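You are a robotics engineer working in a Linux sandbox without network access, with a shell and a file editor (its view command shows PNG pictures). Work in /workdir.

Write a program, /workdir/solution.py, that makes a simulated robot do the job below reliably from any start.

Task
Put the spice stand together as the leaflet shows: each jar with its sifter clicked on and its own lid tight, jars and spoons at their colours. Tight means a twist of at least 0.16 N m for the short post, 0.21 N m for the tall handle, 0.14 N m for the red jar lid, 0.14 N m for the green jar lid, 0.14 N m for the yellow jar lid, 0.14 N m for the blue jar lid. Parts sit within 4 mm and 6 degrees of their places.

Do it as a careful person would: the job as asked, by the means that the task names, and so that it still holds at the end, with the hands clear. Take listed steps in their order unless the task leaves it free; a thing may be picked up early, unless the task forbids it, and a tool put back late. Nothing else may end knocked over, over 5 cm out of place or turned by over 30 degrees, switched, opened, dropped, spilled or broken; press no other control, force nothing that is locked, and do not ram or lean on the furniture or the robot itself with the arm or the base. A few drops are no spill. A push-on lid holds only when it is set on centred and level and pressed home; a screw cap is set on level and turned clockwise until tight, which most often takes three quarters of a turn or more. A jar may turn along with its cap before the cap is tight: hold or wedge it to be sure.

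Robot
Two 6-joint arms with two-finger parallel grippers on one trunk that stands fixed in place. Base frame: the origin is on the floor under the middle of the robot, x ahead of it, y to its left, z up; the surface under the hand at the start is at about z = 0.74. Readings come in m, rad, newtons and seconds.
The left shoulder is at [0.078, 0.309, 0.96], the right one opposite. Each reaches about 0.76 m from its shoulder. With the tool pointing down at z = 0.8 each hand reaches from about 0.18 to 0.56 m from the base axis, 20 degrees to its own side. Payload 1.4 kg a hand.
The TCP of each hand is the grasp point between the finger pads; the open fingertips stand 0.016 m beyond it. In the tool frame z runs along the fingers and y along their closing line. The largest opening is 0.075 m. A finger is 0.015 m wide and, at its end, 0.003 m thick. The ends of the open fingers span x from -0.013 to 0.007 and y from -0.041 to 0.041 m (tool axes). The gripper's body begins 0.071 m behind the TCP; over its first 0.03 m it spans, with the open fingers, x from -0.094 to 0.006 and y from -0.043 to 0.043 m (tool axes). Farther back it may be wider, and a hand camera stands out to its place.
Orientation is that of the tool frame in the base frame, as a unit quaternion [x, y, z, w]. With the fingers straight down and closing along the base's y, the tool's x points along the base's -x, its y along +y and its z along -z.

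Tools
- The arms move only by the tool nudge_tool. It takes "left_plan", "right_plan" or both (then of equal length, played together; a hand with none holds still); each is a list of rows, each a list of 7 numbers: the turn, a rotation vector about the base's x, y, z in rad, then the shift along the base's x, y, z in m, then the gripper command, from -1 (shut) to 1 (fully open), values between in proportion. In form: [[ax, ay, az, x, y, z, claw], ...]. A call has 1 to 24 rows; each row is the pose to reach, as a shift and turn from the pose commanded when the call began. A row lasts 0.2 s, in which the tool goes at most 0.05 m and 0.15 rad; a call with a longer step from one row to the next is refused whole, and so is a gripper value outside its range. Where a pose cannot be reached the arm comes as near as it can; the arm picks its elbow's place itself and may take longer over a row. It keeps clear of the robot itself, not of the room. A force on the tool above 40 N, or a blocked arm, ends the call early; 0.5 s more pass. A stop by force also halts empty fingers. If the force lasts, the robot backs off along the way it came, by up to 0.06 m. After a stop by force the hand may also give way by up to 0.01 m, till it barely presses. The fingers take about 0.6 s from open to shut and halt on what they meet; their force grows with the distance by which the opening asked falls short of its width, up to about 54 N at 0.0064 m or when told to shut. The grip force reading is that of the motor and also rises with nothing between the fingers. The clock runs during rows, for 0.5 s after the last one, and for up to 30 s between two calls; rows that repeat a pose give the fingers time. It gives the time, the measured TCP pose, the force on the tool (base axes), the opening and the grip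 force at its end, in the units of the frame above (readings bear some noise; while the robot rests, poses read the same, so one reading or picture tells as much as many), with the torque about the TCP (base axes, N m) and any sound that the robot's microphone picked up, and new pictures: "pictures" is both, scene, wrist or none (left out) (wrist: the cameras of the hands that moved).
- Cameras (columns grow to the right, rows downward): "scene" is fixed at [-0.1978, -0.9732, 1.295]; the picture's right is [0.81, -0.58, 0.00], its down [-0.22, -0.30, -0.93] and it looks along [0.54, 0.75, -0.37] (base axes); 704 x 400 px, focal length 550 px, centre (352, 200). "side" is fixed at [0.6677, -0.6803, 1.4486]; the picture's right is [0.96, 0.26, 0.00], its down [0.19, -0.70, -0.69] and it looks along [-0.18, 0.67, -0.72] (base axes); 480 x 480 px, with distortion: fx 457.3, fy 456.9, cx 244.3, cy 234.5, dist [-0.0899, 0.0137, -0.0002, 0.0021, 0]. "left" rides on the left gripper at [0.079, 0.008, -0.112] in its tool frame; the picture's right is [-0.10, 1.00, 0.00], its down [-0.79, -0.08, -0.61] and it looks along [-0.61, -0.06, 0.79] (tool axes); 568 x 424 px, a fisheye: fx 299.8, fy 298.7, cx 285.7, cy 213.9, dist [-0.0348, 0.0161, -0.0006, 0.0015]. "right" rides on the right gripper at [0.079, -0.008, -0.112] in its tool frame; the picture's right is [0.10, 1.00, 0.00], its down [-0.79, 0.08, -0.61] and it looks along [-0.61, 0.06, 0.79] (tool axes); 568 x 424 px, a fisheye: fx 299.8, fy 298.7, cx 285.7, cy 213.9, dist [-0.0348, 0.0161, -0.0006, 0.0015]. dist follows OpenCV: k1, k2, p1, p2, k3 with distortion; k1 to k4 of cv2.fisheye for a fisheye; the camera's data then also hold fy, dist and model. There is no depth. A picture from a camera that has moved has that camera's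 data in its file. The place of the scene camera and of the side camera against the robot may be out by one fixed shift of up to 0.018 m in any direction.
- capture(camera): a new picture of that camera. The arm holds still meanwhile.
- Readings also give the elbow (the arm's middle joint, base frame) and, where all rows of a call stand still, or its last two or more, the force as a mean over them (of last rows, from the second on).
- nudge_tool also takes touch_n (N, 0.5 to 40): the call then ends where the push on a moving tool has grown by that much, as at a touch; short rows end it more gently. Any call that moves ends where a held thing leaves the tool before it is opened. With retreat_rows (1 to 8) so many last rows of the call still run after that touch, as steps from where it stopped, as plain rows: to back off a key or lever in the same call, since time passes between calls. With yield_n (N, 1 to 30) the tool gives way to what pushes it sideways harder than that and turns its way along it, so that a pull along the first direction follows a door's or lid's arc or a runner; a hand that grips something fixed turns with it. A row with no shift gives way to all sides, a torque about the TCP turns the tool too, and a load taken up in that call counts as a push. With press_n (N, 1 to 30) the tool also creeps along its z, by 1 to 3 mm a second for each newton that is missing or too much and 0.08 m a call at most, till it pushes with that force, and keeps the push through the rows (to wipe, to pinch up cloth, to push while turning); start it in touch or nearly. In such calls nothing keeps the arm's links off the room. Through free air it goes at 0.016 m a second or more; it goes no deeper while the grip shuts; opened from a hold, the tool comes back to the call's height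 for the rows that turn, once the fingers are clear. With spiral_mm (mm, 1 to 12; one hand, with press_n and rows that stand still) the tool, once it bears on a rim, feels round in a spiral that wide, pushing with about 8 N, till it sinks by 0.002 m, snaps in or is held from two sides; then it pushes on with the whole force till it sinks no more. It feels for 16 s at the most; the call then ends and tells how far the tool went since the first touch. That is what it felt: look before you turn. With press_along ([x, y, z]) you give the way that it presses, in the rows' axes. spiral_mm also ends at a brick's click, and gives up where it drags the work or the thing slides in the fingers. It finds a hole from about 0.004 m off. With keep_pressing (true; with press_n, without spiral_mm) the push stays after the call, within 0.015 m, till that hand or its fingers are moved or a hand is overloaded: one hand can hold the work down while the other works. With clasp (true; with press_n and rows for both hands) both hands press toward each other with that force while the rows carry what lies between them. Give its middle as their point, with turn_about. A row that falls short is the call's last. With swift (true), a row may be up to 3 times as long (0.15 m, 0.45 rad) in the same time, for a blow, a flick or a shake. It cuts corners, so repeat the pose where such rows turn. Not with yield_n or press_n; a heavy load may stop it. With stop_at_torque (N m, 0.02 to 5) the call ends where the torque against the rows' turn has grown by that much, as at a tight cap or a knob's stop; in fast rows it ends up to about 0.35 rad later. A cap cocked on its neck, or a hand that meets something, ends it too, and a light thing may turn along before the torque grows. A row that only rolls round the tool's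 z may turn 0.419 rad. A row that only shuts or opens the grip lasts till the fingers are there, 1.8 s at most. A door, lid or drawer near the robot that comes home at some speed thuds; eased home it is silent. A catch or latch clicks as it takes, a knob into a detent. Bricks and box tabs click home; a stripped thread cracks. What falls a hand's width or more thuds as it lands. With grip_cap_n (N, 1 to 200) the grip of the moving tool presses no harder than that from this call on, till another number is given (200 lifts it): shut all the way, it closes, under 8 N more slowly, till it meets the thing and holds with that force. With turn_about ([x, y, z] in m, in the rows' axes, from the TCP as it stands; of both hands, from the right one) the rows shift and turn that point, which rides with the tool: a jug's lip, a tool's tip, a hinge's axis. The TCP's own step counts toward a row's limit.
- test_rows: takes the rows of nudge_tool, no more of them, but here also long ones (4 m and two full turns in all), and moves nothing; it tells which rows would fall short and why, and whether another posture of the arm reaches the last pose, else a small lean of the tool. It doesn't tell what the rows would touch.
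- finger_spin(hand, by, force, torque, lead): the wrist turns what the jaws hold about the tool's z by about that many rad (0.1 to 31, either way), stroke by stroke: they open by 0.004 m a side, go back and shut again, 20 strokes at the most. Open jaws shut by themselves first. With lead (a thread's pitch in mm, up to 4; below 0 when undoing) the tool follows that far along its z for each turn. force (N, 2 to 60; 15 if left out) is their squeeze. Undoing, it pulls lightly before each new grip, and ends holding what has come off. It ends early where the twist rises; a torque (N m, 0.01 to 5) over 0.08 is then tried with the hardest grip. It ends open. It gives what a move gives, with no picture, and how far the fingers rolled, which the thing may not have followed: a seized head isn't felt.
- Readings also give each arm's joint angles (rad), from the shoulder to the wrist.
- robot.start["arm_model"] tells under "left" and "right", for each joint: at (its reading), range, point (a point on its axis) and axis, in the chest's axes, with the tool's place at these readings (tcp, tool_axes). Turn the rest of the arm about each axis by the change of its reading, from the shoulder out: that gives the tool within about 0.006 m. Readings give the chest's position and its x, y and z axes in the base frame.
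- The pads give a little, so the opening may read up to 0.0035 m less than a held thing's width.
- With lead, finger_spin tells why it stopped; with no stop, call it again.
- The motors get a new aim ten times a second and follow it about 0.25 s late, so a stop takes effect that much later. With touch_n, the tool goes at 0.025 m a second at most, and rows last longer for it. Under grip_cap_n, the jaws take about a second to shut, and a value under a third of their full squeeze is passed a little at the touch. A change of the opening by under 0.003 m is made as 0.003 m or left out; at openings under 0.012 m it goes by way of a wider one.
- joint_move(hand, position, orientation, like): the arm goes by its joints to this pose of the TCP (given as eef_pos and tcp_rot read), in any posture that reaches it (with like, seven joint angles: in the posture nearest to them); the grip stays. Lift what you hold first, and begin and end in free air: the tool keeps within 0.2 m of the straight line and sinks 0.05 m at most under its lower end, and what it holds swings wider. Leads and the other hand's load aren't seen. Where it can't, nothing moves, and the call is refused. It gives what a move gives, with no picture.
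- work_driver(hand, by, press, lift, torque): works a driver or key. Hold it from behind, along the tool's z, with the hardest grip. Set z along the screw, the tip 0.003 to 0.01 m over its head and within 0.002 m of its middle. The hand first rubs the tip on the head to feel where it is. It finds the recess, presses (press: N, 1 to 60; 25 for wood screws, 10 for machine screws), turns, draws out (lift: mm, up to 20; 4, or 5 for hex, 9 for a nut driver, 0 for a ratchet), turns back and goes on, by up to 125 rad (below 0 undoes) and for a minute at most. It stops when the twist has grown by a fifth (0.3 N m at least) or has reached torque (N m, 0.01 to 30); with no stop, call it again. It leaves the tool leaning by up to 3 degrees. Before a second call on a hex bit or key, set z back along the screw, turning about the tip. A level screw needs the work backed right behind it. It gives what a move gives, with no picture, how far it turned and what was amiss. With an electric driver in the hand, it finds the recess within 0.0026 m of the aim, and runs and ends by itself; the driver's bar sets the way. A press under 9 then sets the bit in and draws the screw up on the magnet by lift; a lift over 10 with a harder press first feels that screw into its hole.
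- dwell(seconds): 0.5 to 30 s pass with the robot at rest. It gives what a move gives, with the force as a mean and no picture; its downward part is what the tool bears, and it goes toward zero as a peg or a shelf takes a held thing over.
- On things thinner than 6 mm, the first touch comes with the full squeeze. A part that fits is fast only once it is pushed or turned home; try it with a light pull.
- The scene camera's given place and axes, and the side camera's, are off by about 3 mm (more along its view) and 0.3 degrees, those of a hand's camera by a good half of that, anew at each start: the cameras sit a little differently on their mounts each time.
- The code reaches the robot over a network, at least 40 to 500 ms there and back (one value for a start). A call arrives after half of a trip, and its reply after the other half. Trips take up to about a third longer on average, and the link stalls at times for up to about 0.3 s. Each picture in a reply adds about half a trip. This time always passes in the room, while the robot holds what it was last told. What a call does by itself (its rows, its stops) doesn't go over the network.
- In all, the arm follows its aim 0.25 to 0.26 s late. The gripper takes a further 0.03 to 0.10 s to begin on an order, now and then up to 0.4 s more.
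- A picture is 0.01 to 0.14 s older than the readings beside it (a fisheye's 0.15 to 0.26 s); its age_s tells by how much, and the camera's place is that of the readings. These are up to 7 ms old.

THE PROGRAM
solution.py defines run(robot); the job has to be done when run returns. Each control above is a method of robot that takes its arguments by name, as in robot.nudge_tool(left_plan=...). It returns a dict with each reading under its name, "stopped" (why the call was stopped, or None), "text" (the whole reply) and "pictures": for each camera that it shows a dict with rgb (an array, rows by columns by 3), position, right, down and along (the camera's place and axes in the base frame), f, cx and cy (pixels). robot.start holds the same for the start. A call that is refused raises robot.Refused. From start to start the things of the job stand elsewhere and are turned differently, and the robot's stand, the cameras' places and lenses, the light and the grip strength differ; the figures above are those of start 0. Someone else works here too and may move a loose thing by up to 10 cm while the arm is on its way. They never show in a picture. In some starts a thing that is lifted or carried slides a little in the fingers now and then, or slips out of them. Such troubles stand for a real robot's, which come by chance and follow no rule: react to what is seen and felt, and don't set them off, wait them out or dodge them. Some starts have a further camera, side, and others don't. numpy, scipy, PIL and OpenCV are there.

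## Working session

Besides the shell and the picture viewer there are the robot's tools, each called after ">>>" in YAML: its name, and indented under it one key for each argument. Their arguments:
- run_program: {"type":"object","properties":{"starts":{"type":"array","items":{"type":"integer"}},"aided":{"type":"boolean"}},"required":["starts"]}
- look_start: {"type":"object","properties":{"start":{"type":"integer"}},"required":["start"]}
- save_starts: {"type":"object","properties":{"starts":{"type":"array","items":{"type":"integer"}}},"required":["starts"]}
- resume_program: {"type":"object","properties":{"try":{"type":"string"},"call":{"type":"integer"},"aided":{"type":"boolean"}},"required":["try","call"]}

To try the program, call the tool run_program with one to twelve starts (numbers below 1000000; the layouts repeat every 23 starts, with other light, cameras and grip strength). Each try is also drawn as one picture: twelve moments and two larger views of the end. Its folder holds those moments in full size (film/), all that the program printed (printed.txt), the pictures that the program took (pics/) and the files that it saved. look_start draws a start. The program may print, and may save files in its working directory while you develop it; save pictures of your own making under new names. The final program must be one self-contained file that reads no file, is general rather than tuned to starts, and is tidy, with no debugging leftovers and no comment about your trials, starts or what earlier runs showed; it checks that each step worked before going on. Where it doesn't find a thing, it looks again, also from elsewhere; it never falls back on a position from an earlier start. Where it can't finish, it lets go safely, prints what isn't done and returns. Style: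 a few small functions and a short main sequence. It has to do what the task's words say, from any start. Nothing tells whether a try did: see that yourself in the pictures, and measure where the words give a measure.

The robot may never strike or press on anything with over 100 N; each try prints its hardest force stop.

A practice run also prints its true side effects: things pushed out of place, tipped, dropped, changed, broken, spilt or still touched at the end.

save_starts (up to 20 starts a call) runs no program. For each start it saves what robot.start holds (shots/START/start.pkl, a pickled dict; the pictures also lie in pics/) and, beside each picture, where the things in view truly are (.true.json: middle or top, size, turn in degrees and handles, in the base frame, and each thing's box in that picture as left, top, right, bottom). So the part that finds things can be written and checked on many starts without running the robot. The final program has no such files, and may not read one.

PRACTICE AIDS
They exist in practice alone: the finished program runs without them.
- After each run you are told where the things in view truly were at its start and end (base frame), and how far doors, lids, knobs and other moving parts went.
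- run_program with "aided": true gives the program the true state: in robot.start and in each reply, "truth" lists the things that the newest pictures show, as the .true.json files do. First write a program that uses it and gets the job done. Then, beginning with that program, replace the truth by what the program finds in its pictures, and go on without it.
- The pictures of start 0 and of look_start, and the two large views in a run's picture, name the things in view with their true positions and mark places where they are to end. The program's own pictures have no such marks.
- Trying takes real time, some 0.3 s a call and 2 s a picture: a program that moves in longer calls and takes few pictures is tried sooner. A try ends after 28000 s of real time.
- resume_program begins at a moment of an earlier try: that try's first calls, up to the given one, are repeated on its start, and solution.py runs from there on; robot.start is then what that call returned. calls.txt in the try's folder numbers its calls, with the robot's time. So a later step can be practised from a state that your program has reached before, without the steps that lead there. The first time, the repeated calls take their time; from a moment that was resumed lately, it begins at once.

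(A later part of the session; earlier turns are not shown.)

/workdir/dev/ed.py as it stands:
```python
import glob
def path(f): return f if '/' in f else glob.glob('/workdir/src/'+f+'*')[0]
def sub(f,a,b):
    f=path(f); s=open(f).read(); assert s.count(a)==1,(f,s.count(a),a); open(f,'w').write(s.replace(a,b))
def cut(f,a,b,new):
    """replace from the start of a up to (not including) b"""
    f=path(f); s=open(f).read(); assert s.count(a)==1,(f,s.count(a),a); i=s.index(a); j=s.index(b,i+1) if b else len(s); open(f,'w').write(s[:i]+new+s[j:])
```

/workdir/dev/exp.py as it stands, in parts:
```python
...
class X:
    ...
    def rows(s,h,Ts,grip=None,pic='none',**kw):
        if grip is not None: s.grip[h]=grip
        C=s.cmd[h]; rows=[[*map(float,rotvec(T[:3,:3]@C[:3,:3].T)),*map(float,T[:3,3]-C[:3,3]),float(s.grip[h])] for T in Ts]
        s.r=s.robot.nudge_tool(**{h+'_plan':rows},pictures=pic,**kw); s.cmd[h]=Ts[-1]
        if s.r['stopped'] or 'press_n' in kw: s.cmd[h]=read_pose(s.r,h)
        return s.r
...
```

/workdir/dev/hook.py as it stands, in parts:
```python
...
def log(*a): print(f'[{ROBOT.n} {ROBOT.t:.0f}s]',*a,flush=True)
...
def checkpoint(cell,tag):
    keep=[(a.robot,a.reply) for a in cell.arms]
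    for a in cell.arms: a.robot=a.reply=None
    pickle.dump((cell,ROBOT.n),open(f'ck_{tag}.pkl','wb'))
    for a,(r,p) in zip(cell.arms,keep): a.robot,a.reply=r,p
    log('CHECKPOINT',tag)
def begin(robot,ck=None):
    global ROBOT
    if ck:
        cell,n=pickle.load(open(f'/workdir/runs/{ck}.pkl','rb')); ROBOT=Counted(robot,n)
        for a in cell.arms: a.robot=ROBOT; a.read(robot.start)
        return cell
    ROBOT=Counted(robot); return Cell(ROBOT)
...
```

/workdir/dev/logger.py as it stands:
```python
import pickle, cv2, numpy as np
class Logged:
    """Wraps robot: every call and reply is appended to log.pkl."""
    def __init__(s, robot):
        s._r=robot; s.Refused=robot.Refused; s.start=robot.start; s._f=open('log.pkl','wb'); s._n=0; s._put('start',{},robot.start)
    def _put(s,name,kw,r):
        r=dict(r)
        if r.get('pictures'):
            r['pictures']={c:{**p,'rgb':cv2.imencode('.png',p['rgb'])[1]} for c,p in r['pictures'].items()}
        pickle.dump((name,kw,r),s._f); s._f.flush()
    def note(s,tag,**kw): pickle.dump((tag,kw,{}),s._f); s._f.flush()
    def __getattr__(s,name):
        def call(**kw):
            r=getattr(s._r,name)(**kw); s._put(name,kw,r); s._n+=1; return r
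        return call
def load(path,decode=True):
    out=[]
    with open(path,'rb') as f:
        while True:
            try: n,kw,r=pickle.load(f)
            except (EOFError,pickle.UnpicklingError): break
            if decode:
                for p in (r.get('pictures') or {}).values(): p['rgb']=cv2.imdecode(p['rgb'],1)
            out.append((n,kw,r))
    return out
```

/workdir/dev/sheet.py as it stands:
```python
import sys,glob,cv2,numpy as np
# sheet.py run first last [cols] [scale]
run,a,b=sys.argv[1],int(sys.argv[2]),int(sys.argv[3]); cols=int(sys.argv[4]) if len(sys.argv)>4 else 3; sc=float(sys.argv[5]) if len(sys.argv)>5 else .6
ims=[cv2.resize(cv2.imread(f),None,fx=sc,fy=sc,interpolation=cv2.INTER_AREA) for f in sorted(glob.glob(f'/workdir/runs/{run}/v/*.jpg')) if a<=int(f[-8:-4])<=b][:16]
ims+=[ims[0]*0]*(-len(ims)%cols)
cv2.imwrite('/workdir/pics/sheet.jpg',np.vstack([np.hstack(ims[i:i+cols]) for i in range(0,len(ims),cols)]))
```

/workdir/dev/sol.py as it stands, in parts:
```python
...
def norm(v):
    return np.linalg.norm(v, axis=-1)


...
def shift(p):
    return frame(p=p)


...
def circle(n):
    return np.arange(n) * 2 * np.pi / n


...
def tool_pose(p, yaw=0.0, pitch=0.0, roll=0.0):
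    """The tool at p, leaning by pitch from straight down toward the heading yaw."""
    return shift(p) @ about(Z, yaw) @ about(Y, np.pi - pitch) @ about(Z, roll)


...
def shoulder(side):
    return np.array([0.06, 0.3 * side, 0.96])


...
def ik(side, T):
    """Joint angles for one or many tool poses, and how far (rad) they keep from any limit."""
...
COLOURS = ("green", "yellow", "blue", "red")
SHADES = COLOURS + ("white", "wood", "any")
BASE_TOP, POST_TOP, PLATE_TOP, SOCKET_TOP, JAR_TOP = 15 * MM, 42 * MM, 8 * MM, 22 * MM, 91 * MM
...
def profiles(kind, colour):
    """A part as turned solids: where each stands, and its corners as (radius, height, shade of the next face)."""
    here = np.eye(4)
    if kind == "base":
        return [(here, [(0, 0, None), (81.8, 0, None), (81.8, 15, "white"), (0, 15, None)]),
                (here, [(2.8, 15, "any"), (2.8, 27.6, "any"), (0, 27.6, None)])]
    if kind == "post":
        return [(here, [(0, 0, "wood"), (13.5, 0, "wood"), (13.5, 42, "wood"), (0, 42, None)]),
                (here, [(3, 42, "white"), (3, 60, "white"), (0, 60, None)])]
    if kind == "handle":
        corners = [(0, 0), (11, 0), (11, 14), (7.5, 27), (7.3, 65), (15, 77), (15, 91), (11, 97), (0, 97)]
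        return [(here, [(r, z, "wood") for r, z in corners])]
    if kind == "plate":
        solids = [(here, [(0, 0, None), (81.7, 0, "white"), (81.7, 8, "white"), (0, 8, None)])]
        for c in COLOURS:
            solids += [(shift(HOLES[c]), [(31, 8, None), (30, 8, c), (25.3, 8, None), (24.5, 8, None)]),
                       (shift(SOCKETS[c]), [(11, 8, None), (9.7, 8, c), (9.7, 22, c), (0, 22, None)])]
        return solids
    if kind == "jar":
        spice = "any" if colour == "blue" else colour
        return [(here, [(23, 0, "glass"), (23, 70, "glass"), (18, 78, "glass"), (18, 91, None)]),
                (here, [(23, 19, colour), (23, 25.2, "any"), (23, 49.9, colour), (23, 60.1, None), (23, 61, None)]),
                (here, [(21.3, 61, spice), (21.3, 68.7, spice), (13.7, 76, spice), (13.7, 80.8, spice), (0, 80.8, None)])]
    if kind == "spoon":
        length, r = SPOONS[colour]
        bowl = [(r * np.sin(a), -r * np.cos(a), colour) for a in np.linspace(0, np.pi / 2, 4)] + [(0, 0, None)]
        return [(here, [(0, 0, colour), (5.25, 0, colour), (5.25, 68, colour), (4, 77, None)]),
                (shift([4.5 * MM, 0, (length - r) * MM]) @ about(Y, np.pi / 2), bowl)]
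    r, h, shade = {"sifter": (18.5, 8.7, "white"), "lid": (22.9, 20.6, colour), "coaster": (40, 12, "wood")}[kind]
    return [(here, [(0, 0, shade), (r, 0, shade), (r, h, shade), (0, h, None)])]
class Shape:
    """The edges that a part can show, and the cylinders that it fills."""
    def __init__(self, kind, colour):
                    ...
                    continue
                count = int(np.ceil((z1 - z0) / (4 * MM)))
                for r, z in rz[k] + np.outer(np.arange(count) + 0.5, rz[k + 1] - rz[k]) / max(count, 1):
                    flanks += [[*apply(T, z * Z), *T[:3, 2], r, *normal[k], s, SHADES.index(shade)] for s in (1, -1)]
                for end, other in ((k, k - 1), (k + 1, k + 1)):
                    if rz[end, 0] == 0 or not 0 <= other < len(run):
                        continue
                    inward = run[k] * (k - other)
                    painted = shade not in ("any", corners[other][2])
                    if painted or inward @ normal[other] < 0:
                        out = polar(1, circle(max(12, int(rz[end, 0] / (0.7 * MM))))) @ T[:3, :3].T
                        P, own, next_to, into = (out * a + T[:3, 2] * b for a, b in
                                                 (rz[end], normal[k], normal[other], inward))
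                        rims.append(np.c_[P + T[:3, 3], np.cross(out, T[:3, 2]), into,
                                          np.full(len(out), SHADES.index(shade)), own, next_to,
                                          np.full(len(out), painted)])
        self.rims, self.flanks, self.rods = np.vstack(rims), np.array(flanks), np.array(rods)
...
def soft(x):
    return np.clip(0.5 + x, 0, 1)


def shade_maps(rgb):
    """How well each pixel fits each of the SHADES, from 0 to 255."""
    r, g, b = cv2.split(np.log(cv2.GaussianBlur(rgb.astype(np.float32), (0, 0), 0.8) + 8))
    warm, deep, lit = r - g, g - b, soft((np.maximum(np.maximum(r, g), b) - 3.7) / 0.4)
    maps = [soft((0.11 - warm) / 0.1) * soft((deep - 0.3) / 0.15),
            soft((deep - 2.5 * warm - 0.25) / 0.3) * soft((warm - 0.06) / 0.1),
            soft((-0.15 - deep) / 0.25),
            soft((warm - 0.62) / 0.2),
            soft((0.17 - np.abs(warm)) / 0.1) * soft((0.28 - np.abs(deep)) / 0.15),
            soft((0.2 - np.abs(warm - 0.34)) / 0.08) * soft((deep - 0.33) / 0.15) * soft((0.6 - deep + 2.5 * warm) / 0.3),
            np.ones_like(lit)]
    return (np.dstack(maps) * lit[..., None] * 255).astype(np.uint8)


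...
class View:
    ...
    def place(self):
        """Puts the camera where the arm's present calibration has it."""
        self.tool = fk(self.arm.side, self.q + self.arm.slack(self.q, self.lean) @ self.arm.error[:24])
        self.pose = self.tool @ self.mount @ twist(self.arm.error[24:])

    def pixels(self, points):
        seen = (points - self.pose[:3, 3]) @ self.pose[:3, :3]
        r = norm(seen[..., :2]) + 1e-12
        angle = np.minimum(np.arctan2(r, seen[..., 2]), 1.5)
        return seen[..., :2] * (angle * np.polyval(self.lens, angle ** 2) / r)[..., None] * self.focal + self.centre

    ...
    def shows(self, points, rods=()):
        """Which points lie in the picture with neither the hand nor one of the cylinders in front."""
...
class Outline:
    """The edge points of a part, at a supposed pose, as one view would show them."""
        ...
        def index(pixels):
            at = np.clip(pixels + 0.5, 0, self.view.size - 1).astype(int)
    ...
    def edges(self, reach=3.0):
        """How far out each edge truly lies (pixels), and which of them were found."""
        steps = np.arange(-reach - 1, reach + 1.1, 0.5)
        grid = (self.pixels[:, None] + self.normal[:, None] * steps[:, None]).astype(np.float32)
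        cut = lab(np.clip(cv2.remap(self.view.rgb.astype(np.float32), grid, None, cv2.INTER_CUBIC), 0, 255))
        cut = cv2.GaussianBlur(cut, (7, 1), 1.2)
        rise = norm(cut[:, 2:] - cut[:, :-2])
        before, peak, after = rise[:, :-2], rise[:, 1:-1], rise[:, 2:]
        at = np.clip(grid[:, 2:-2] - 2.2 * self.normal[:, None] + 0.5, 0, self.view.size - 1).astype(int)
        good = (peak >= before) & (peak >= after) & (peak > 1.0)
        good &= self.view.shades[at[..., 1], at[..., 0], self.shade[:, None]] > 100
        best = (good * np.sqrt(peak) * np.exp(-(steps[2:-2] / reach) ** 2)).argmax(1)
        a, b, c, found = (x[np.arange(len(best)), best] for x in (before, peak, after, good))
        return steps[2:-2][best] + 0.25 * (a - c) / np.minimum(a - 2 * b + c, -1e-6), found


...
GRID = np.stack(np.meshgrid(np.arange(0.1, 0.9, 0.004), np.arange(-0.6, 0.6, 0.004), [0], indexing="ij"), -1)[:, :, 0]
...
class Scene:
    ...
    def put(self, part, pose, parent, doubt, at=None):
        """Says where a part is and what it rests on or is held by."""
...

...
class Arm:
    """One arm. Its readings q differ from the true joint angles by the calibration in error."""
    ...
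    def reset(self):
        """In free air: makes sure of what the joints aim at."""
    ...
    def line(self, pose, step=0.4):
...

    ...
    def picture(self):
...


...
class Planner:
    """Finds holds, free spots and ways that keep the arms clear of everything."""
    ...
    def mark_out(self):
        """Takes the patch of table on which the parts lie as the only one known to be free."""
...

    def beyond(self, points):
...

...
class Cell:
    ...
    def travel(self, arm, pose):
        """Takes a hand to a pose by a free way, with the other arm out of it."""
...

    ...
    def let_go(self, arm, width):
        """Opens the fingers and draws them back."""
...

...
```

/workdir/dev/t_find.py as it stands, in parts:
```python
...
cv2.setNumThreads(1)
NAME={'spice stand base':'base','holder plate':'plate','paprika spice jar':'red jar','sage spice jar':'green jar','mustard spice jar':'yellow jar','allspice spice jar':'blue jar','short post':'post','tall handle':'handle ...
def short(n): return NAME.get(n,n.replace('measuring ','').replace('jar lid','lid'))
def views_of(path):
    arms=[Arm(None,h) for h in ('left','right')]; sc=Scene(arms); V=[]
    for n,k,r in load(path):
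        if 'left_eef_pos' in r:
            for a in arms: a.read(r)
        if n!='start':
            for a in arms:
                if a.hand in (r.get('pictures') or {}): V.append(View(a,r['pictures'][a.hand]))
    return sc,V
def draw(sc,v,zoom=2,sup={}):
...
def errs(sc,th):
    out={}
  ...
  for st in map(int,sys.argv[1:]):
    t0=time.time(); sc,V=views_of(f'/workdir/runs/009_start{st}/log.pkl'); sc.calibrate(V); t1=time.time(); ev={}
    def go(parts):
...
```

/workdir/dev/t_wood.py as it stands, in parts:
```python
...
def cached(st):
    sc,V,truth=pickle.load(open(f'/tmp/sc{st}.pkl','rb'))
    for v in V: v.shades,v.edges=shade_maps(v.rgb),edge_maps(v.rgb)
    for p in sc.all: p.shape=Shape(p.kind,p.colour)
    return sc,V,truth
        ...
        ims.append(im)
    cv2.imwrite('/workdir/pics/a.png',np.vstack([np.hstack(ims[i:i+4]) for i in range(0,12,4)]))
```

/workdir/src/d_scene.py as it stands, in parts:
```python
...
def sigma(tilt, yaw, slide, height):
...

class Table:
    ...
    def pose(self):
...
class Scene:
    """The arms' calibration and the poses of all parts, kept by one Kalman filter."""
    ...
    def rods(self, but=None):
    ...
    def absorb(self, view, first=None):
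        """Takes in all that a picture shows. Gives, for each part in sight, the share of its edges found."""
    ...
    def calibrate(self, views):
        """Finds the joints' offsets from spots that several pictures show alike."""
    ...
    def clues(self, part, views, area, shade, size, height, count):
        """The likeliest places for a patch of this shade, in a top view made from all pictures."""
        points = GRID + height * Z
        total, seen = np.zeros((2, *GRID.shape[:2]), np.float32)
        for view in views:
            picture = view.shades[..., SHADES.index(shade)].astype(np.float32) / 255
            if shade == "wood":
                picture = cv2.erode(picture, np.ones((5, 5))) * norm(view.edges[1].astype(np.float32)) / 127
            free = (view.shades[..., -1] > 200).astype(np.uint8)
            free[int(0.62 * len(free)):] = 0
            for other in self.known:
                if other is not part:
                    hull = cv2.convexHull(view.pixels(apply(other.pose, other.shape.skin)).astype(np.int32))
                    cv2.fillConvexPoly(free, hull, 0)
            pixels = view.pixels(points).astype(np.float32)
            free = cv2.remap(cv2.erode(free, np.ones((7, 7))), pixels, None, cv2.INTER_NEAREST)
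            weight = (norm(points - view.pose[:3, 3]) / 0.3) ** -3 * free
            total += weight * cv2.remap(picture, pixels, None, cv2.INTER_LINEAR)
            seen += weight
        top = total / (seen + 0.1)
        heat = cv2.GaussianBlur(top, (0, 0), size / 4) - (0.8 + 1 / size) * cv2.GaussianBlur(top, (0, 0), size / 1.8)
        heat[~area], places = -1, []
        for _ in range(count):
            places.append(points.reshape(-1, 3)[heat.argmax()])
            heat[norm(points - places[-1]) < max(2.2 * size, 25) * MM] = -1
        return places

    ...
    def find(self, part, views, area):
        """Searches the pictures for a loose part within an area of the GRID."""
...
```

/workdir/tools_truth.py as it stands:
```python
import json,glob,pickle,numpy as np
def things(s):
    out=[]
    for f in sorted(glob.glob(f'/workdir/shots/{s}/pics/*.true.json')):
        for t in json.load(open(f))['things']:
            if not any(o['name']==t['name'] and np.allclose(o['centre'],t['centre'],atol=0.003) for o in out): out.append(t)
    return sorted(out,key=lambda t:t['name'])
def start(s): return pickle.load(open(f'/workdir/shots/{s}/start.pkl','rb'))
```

View /workdir/pics/a.jpg

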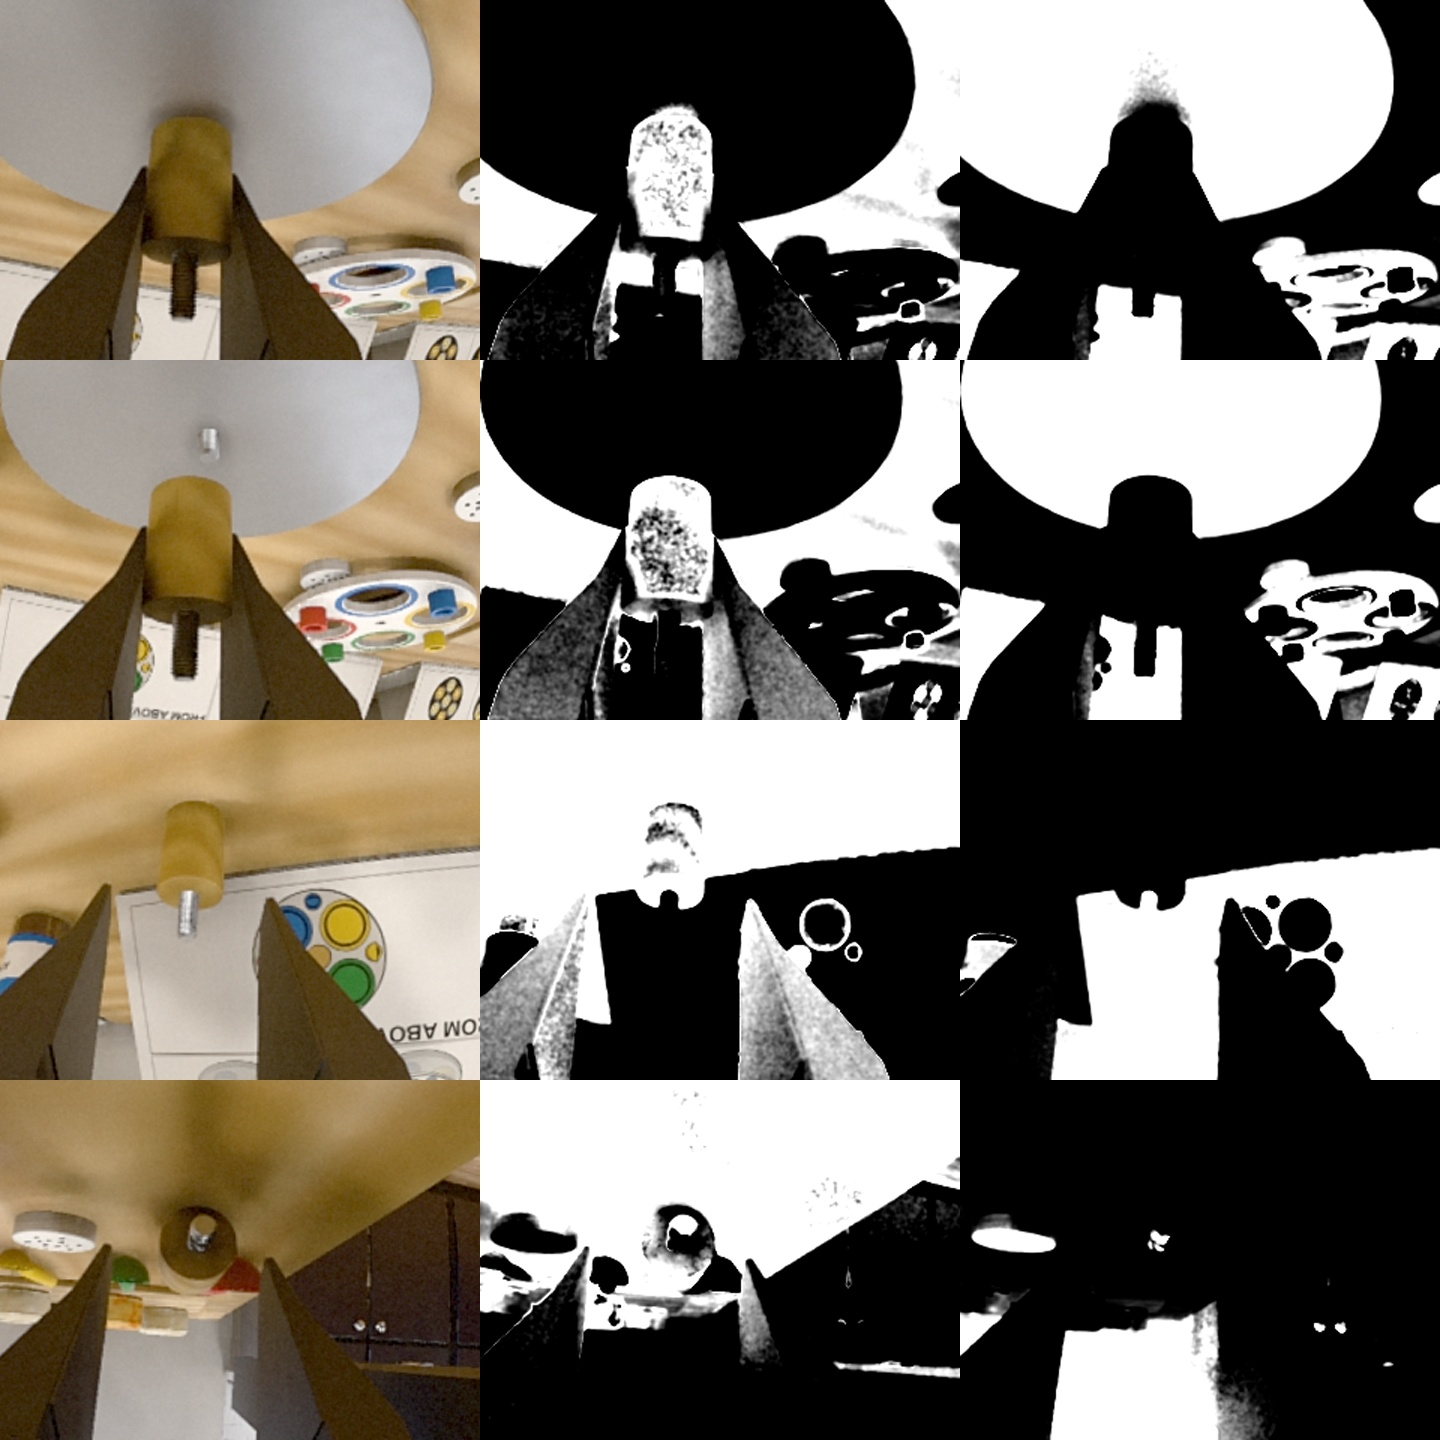

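```bash
cd /workdir && cat > dev/t_cache.py <<'E'
from t_find import *
import pickle
for st in map(int,sys.argv[1:]):
    sc,V=views_of(f'/workdir/runs/009_start{st}/log.pkl'); sc.calibrate(V); pl=Planner(sc)
    for parts in (sc.all[:10],sc.spoons,sc.sifters):
        for p in parts:
            if sc.find(p,V,pl.beyond(GRID).max(-1)<(.03 if p.kind=='sifter' else 1))<(.34 if p.kind in('sifter','spoon') else .2): p.parent=None
        for v in V: sc.absorb(v)
        pl.mark_out()
    E=errs(sc,things(st)); ps=[p for p in E if p.kind in('base','lid','jar','sifter') and norm(E[p])<30]; A=np.array([p.middle for p in ps]); B=A-np.array([E[p] for p in ps])/1000
    a,b=A[:,0]+1j*A[:,1],B[:,0]+1j*B[:,1]; k=np.polyfit(b,a,1)
    print(st,'mean',(A-B).mean(0).round(4)*1000,'scale %.4f rot %.2f'%(abs(k[0]),np.degrees(np.angle(k[0]))),'res mm %.1f'%(np.std(a-np.polyval(k,b))*1000),'table',(sc.table.pose[2,3]).round(4),'missing',[p.name for p in sc.all[:18] if not p.parent],flush=True)
    tr={t['name']:t for t in things(st)}; truth={}
    for n in ('short post','tall handle'):
        c=np.polyval(k,complex(*tr[n]['centre'][:2])); truth[n.split()[1]]=(np.array([c.real,c.imag]),tr[n]['yaw']+90*('handle' in n))
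    for v in V: v.shades=v.edges=None
    pickle.dump((sc,V,truth),open(f'/tmp/sc{st}.pkl','wb'))
E
(python3 dev/t_cache.py 0 2 3 4 5 11 > /tmp/a.txt 2>&1 &  python3 dev/t_cache.py 12 14 16 20 21 22 >/tmp/b.txt 2>&1; wait); cat /tmp/a.txt /tmp/b.txt
cat > dev/t_shade.py <<'E'
from t_find import *
import pickle,collections
D=collections.defaultdict(list)
for st in (0,2,3,4,5,11,12,14,16,20,21,22):
    sc,V,truth=pickle.load(open(f'/tmp/sc{st}.pkl','rb'))
    for v in V:
        v.place(); L=np.log(cv2.GaussianBlur(v.rgb.astype(np.float32),(0,0),.8)+8)
        for p in sc.known:
            if norm(p.middle-v.pose[:3,3])>.4: continue
            o=Outline(v,p,p.pose,sc.rods(but=p),30)
            if len(o)<14: continue
            at=np.clip(o.pixels-2.2*o.normal+.5,0,v.size-1).astype(int)
            for s,c in zip(o.shade,L[at[:,1],at[:,0]]): D[p.kind if SHADES[s]=='white' else SHADES[s]].append(c)
        pts=GRID[40:120:6,100:200:6].reshape(-1,3)+.74*Z; pts=pts[v.shows(pts,sc.rods())]; at=v.pixels(pts).astype(int); D['table']+=list(L[at[:,1],at[:,0]])
ims=[]
for k in ('green','yellow','blue','red','base','plate','sifter','table'):
    r,g,b=np.array(D[k]).T; im=np.full((400,400,3),255,np.uint8)
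    for x in np.arange(-1,2.6,.5): cv2.line(im,(int((x+1)*130),0),(int((x+1)*130),400),(0,0,0) if x==0 else (220,220,220)); cv2.line(im,(0,int(400-(x+1.2)*105)),(400,int(400-(x+1.2)*105)),(0,0,0) if x==0 else (220,220,220))
    for w,d,l in zip(r-g,g-b,np.max([r,g,b],0)):
        t=np.clip((l-3.5)/2,0,1); cv2.circle(im,(int((w+1)*130),int(400-(d+1.2)*105)),0,(int(255*(1-t)),0,int(255*t)))
    cv2.putText(im,k,(5,20),0,.7,(0,0,0),2); ims.append(im)
cv2.imwrite('/workdir/pics/a.png',np.vstack([np.hstack(ims[:4]),np.hstack(ims[4:])]))
E
python3 dev/t_shade.py
```

```text
Traceback (most recent call last):
  File "/workdir/dev/t_cache.py", line 4, in <module>
    sc,V=views_of(f'/workdir/runs/009_start{st}/log.pkl'); sc.calibrate(V); pl=Planner(sc)
         ~~~~~~~~^^^^^^^^^^^^^^^^^^^^^^^^^^^^^^^^^^^^^^^^
  File "/workdir/dev/t_find.py", line 9, in views_of
    arms=[Arm(None,h) for h in ('left','right')]; sc=Scene(arms); V=[]
          ~~~^^^^^^^^
  File "/workdir/dev/sol.py", line 773, in __init__
    self.read(robot.start)
              ^^^^^^^^^^^
AttributeError: 'NoneType' object has no attribute 'start'
Traceback (most recent call last):
  File "/workdir/dev/t_cache.py", line 4, in <module>
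    sc,V=views_of(f'/workdir/runs/009_start{st}/log.pkl'); sc.calibrate(V); pl=Planner(sc)
         ~~~~~~~~^^^^^^^^^^^^^^^^^^^^^^^^^^^^^^^^^^^^^^^^
  File "/workdir/dev/t_find.py", line 9, in views_of
    arms=[Arm(None,h) for h in ('left','right')]; sc=Scene(arms); V=[]
          ~~~^^^^^^^^
  File "/workdir/dev/sol.py", line 773, in __init__
    self.read(robot.start)
              ^^^^^^^^^^^
AttributeError: 'NoneType' object has no attribute 'start'
```

View /workdir/pics/a.png

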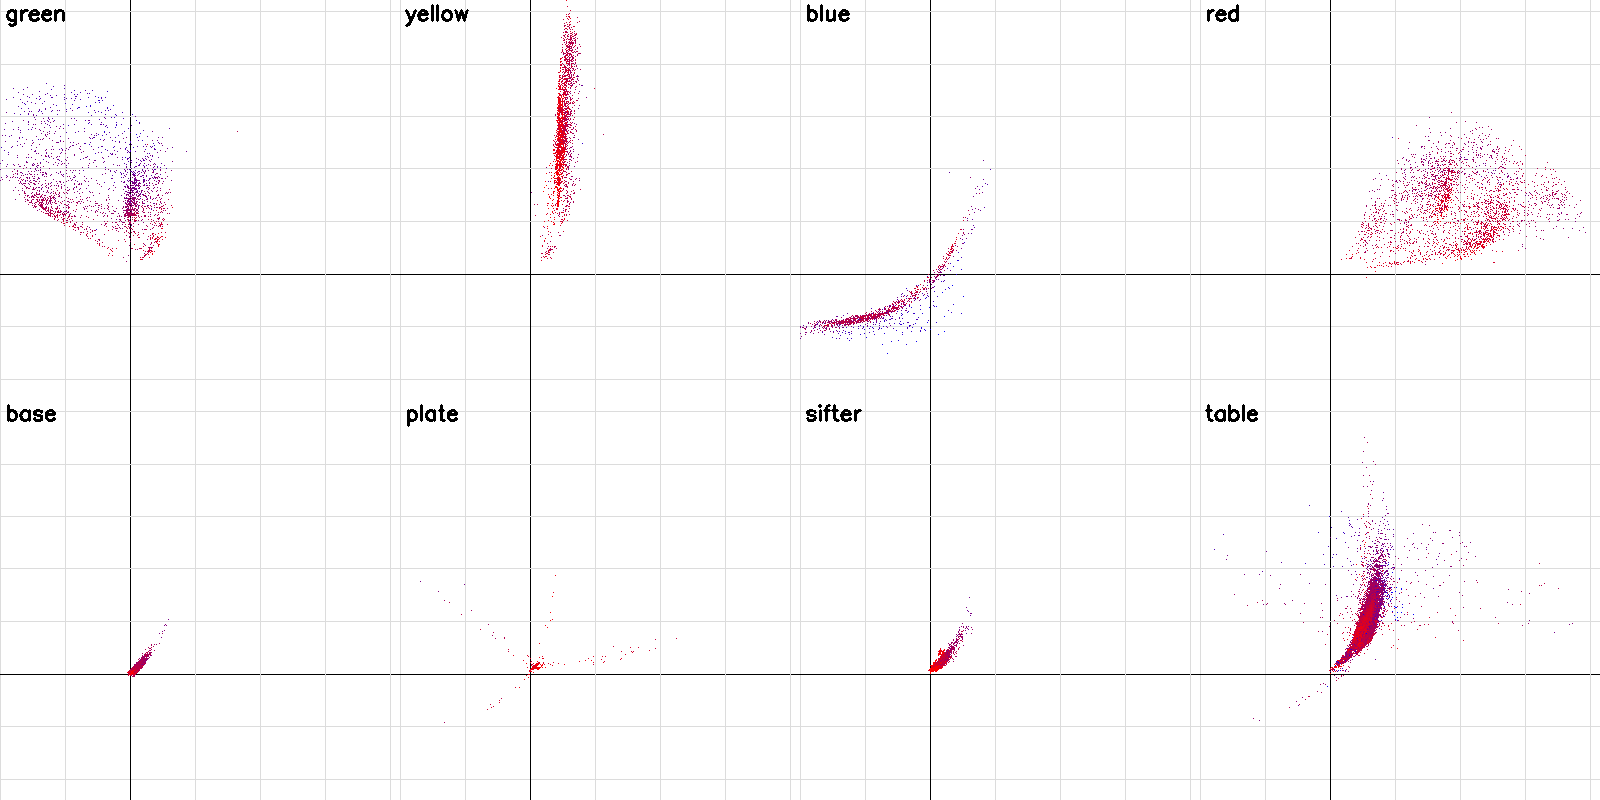

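```bash
cd /workdir && python3 - <<'E' && python3 build.py && echo ok
import sys; sys.path.insert(0,'dev')
from ed import *
sub('c_','''    return np.clip(0.5 + x, 0, 1)''','''    return np.clip(np.maximum(0.5 + x, 0.15 + 0.1 * x), 0, 1)''')
sub('c_','''    return (np.dstack(maps) * lit[..., None] * 255).astype(np.uint8)''','''    return (np.dstack([shade * lit for shade in maps] + maps[-1:]) * 255).astype(np.uint8)''')
sub('b_','''("white", "wood", "any")''','''("white", "wood", "lit", "any")''')
sub('b_','''[(3, 42, "white"), (3, 60, "white"), (0, 60, None)]''','''[(3, 42, "any"), (3, 60, "any"), (0, 60, None)]''')
sub('b_','''spice = "any" if''','''spice = "lit" if''')
sub('b_','''(23, 25.2, "any")''','''(23, 25.2, "lit")''')
sub('b_','''shade not in ("any", corners[other][2])''','''shade not in ("lit", "any", corners[other][2])''')
sub('d_','''view.shades[..., -1] > 200''','''view.shades[..., SHADES.index("lit")] > 200''')
cut('c_','''        good = (peak >= before)''','''        a, b, c, found''','''        shade = self.view.shades[at[..., 1], at[..., 0], self.shade[:, None]]
        good = (peak >= before) & (peak >= after) & (peak > 1.0) & (shade > 10)
        best = (good * np.sqrt(peak * (shade + 30.0)) * np.exp(-(steps[2:-2] / reach) ** 2)).argmax(1)
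''')
sub('dev/t_find.py','''    arms=[Arm(None,h) for h in ('left','right')]; sc=Scene(arms); V=[]
    for n,k,r in load(path):''','''    L=load(path); R=namedtuple('R','start')(L[0][2]); arms=[Arm(R,h) for h in ('left','right')]; sc=Scene(arms); V=[]
    for a in arms: a.robot=None
    for n,k,r in L:''')
sub('dev/t_find.py','''    return sc,V''','''    for a in arms: a.reply=None
    return sc,V''')
E
cat >> dev/hook.py <<'E'
def rims(sc,v,p):
    """median miss (mm, outward) of each rim and flank of a part"""
    o=Outline(v,p,p.pose,sc.rods(but=p),400); off,f=o.edges(5.); J=np.einsum('mi,mij->mj',o.normal,o.slope)[:,3:]; mm=off/norm(J)*1e3
    flank=abs(o.rows[:,5])>.5; key=np.c_[norm(o.rows[:,:2])*1e3,np.where(flank,-1,o.rows[:,2]*1e3),np.where(flank,np.sign(o.normal[:,0]),np.where(abs(J[:,2])>.4*norm(J),np.sign(J[:,2]),0))].round()
    return ' | '.join('r%d z%d %+d: %.1f (%d/%d)'%(*k,np.median(mm[m&f]) if (m&f).any() else 9,(m&f).sum(),m.sum()) for k in np.unique(key,axis=0) for m in [(key==k).all(1)] if m.sum()>2)
def orbit(c,arm,p,views):
    for yaw,pitch,roll,d in views:
        h=np.arctan2(*(p.middle-shoulder(arm.side))[1::-1])+yaw; T=tool_pose(p.middle,h,pitch,roll)@shift(-d*Z)
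        if ik(arm.side,T)[1]<.05: log('no',yaw,pitch,roll); continue
        c.travel(arm,T); v=arm.picture(); c.scene.absorb(v,p); print('   ',rims(c.scene,v,p))
E
cat > solution.py <<'E'
import sys; sys.path.insert(0,'/workdir/dev')
from hook import *
import hook
def run(robot):
    c=begin(robot,'018_start22/ck_tight'); sc=c.scene; arm=c.arms[1]
    for p in sc.all: p.shape=Shape(p.kind,p.colour)
    sc.put(sc.post,sc.base.pose@shift(BASE_TOP*Z),sc.base,sigma(.05,0,.1,1)); sc.post.done=True
    c.let_go(arm,.027); arm.reset()
    orbit(c,arm,sc.post,[(0,0,0,.07),(0,.5,0,.06),(.5,.6,0,.06),(-.5,.3,.5,.06),(0,.3,-1.4,.06)])
    log(sc.post.local[:3,3]*1e3,sc.table.pose[2,3],truth('post'),truth('plate'))
    checkpoint(c,'post')
    orbit(c,c.arms[0],sc.plate,[(0,0.2,0,.09),(0,.5,0,.09)])
E
(python3 dev/t_cache.py 0 2 3 4 5 11 12 14 16 20 21 22 > /tmp/a.txt 2>&1 &)
```

```text
ok
```

>>> resume_program:
  try: "018_start22"
  call: 217
  aided: true

```text
start 22: the program ran to its end; ended at 543 s after 19 calls; force stops 0; side effects: none; picture: runs/020_start22/film.png
truly, at the start (base frame, m): spice stand base middle [0.375, -0.095, 0.754], turned -93.0 degrees; holder plate middle [0.507, 0.104, 0.763], turned -90.0 degrees; paprika spice jar middle [0.212, -0.213, 0.785], turned -95.0 degrees; red measuring spoon middle [0.217, 0.148, 0.746], turned 176.0 degrees; sage spice jar middle [0.311, -0.237, 0.785], turned 127.0 degrees; green measuring spoon middle [0.274, 0.172, 0.746], turned 176.0 degrees; mustard spice jar middle [0.427, -0.233, 0.785], turned -91.0 degrees; yellow measuring spoon middle [0.338, 0.17, 0.745], turned 180.0 degrees; allspice spice jar middle [0.627, -0.26, 0.785], turned 142.0 degrees; blue measuring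 spoon middle [0.381, 0.137, 0.745], turned 177.0 degrees; short post middle [0.236, 0.044, 0.753], turned -91.0 degrees; tall handle middle [0.551, -0.352, 0.753], turned -21.0 degrees; white sifter middle [0.236, -0.101, 0.744], turned -105.0 degrees; red jar lid middle [0.511, -0.224, 0.75], turned 113.0 degrees; white sifter middle [0.297, 0.07, 0.744], turned 21.0 degrees; green jar lid middle [0.408, -0.321, 0.75], turned 84.0 degrees
truly, at the end (base frame, m): spice stand base middle [0.375, -0.095, 0.754], turned -93.0 degrees; holder plate middle [0.507, 0.104, 0.763], turned -90.0 degrees; paprika spice jar middle [0.212, -0.213, 0.785], turned -95.0 degrees; red measuring spoon middle [0.217, 0.148, 0.746], turned 176.0 degrees; sage spice jar middle [0.311, -0.237, 0.785], turned 127.0 degrees; green measuring spoon middle [0.274, 0.172, 0.746], turned 176.0 degrees; mustard spice jar middle [0.427, -0.233, 0.785], turned -91.0 degrees; yellow measuring spoon middle [0.338, 0.17, 0.745], turned 180.0 degrees; allspice spice jar middle [0.627, -0.26, 0.785], turned 142.0 degrees; blue measuring spoon middle [0.381, 0.137, 0.745], turned 177.0 degrees; short post middle [0.375, -0.095, 0.786], turned 166.0 degrees; tall handle middle [0.551, -0.352, 0.753], turned -21.0 degrees; white sifter middle [0.236, -0.101, 0.744], turned -105.0 degrees; red jar lid middle [0.511, -0.224, 0.75], turned 113.0 degrees; white sifter middle [0.297, 0.07, 0.744], turned 21.0 degrees; green jar lid middle [0.408, -0.321, 0.75], turned 84.0 degrees
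66.0, 'tilt': 0, 'foot_top_z': [0.756, 0.816]}] [{'name': 'holder plate', 'centre': [0.507, 0.104, 0.763], 'size': [0.164, 0.164, 0.022], 'yaw': -90.0, 'tilt': 0, 'foot_top_z': [0.752, 0.774]}]
[231 530s] CHECKPOINT post
[234 540s]   look plate 0.95 moved [ 0.1 -0.2 -0.1] 0.0deg low:
    r20 z8 +0: 0.0 (4/4) | r25 z8 +0: -0.2 (4/4) | r26 z8 +0: -0.0 (5/5) | r29 z8 +0: 0.1 (6/6) | r29 z8 +1: -0.0 (3/3) | r33 z8 +1: -0.0 (3/3) | r34 z8 +0: 0.1 (3/3) | r37 z8 +0: 0.2 (3/3) | r38 z8 +0: 0.1 (4/4) | r41 z8 +0: -0.2 (3/3) | r46 z8 +0: 0.1 (3/3) | r50 z8 +0: -0.3 (4/4) | r54 z8 +0: -0.1 (4/4) | r57 z-1 -1: 0.4 (3/3) | r58 z8 -1: -0.2 (4/4) | r58 z8 +0: -0.2 (4/4) | r60 z-1 +1: 0.1 (3/3) | r61 z-1 +1: -0.5 (3/3) | r61 z8 +0: 0.1 (3/3) | r62 z8 +0: -0.1 (5/5) | r64 z-1 -1: 0.2 (3/3) | r65 z8 -1: -0.0 (4/4) | r65 z8 +0: -0.1 (6/6) | r68 z8 -1: -0.3 (3/3) | r68 z8 +0: -0.0 (6/6) | r70 z-1 +1: -0.3 (4/4) | r70 z8 -1: -0.4 (5/5) | r70 z8 +0: 0.1 (4/4) | r72 z8 -1: -0.4 (4/4) | r72 z8 +0: 0.1 (4/4) | r73 z-1 -1: 0.0 (3/3) | r74 z8 -1: -0.3 (4/4) | r74 z8 +0: 0.3 (6/6) | r75 z8 -1: -0.5 (5/5) | r75 z8 +0: -0.0 (11/11) | r76 z-1 -1: 0.2 (4/4) | r76 z8 +0: 0.2 (3/3) | r76 z22 +1: 0.4 (3/3) | r77 z-1 +1: 0.0 (3/3) | r78 z8 +1: -0.2 (4/4) | r79 z8 +0: 0.0 (5/5) | r80 z8 +0: 0.1 (5/5) | r80 z8 +1: -0.0 (5/5) | r82 z0 +0: -0.2 (14/14) | r82 z8 +0: 0.2 (23/23) | r82 z8 +1: -0.2 (35/38)
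[236 542s]   look plate 0.92 moved [-0. -0. -0.] 0.0deg low:
    r25 z8 +0: 0.2 (3/3) | r25 z8 +1: 0.6 (3/3) | r26 z8 -1: 0.1 (4/4) | r26 z8 +1: 0.3 (4/4) | r29 z8 -1: -0.0 (3/3) | r29 z8 +0: -0.1 (4/4) | r37 z8 -1: -0.0 (4/4) | r37 z8 +1: 0.0 (4/4) | r41 z8 -1: -0.2 (3/3) | r41 z8 +1: 0.2 (3/3) | r46 z8 +1: 0.2 (3/3) | r54 z8 -1: -0.2 (3/3) | r57 z-1 -1: -0.0 (4/4) | r58 z8 -1: -0.3 (7/7) | r58 z8 +0: 0.1 (3/3) | r60 z-1 +1: -0.5 (3/3) | r61 z-1 +1: -0.3 (3/3) | r62 z8 +0: -0.0 (3/3) | r64 z-1 -1: 0.1 (3/3) | r65 z8 -1: -0.3 (5/5) | r65 z8 +0: 0.0 (3/3) | r65 z8 +1: -0.1 (3/3) | r68 z8 -1: -0.3 (4/4) | r68 z8 +1: -0.1 (3/3) | r70 z8 -1: 0.2 (5/6) | r71 z-1 +1: -0.1 (3/3) | r72 z8 -1: 0.1 (2/3) | r74 z-1 -1: 0.1 (3/3) | r74 z8 -1: -0.1 (4/4) | r75 z-1 -1: 0.4 (4/4) | r75 z8 -1: -0.5 (9/9) | r75 z8 +0: -0.3 (5/5) | r75 z8 +1: -0.0 (4/4) | r76 z8 -1: 0.5 (3/3) | r76 z22 +1: -0.0 (3/3) | r77 z-1 +1: 0.4 (3/3) | r78 z8 +0: 0.4 (3/3) | r78 z8 +1: 0.1 (3/4) | r79 z8 +1: 0.0 (4/4) | r80 z8 +1: 0.4 (5/5) | r82 z0 -1: 0.5 (16/16) | r82 z0 +0: 0.5 (12/12) | r82 z8 +0: 0.5 (11/11) | r82 z8 +1: -0.0 (41/42)
```

```bash
cd /workdir && head -12 runs/020_start22/printed.txt | cut -c1-420; python3 dev/sheet.py 020_start22 200 240 3 0.75; cat /tmp/a.txt
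```

```text
[222 509s]   look post 0.65 moved [ 0.  -0.  -0.6] 0.0deg low:
    r3 z-1 -1: 1.0 (5/5) | r3 z-1 +1: 0.9 (5/5) | r3 z60 +0: 0.1 (4/4) | r14 z-1 -1: -0.1 (11/11) | r14 z-1 +1: -0.2 (11/11) | r14 z42 +0: -0.5 (5/5) | r14 z42 +1: -0.9 (1/3)
[224 513s]   look post 0.83 moved [-0.  -0.  -0.9] 0.0deg low:
    r3 z-1 -1: 0.7 (5/5) | r3 z-1 +1: -0.5 (5/5) | r3 z60 +1: 1.1 (5/5) | r14 z-1 -1: -0.2 (11/11) | r14 z-1 +1: -0.0 (11/11) | r14 z42 +1: -0.2 (4/4)
[226 516s]   look post 0.79 moved [-0.1  0.2  0.1] 0.0deg low:
    r3 z-1 -1: 0.7 (5/5) | r3 z-1 +1: 1.2 (5/5) | r3 z60 +1: -0.1 (5/5) | r14 z-1 -1: -0.3 (11/11) | r14 z-1 +1: 0.1 (11/11) | r14 z42 +1: -0.1 (8/8)
[228 522s]   look post 0.71 moved [-0.  -0.  -0.1] 0.0deg low:
    r3 z-1 -1: 1.1 (5/5) | r3 z-1 +1: -0.2 (5/5) | r3 z60 +1: -1.8 (4/4) | r13 z-1 -1: 0.0 (11/11) | r14 z-1 +1: -0.3 (11/11) | r14 z42 +0: 0.0 (3/3) | r14 z42 +1: -0.2 (4/5)
[231 530s]   look post 0.71 moved [-0.  0. -0.] 0.0deg low:
    r3 z-1 -1: 0.8 (5/5) | r3 z-1 +1: 1.3 (5/5) | r3 z60 +0: 0.6 (4/4) | r3 z60 +1: 1.3 (3/3) | r14 z-1 -1: -0.4 (11/11) | r14 z-1 +1: 0.1 (11/11) | r14 z42 +0: -0.3 (4/4) | r14 z42 +1: -0.2 (4/4)
[231 530s] [ 0.1  0.  13.5] 0.7421640842662246 [{'name': 'short post', 'centre': [0.375, -0.095, 0.786], 'size': [0.027, 0.027, 0.06], 'yaw': 166.0, 'tilt': 0, 'foot_top_z': [0.756, 0.816]}] [{'name': 'holder plate', 'centre': [0.507, 0.104, 0.763], 'size': [0.164, 0.164, 0.022], 'yaw': -90.0, 'tilt': 0, 'foot_top_z': [0.752, 0.774]}]
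[231 530s] CHECKPOINT post
0 mean [-3.3 -1.  -0.4] scale 1.0035 rot -0.13 res mm 0.4 table 0.7391 missing []
2 mean [14.  12.6  0.2] scale 1.0005 rot 1.56 res mm 0.5 table 0.74 missing []
3 mean [ 7.  -6.2 -0.2] scale 1.0052 rot -0.66 res mm 0.4 table 0.7395 missing []
4 mean [6.7 8.7 0.2] scale 1.0051 rot 0.94 res mm 0.4 table 0.7398 missing []
5 mean [12.2  6.4  0.7] scale 1.0036 rot 1.00 res mm 0.4 table 0.7404 missing []
11 mean [ 2.9 -3.7 -0.2] scale 1.0029 rot -0.26 res mm 0.5 table 0.7396 missing ['yellow spoon']
```

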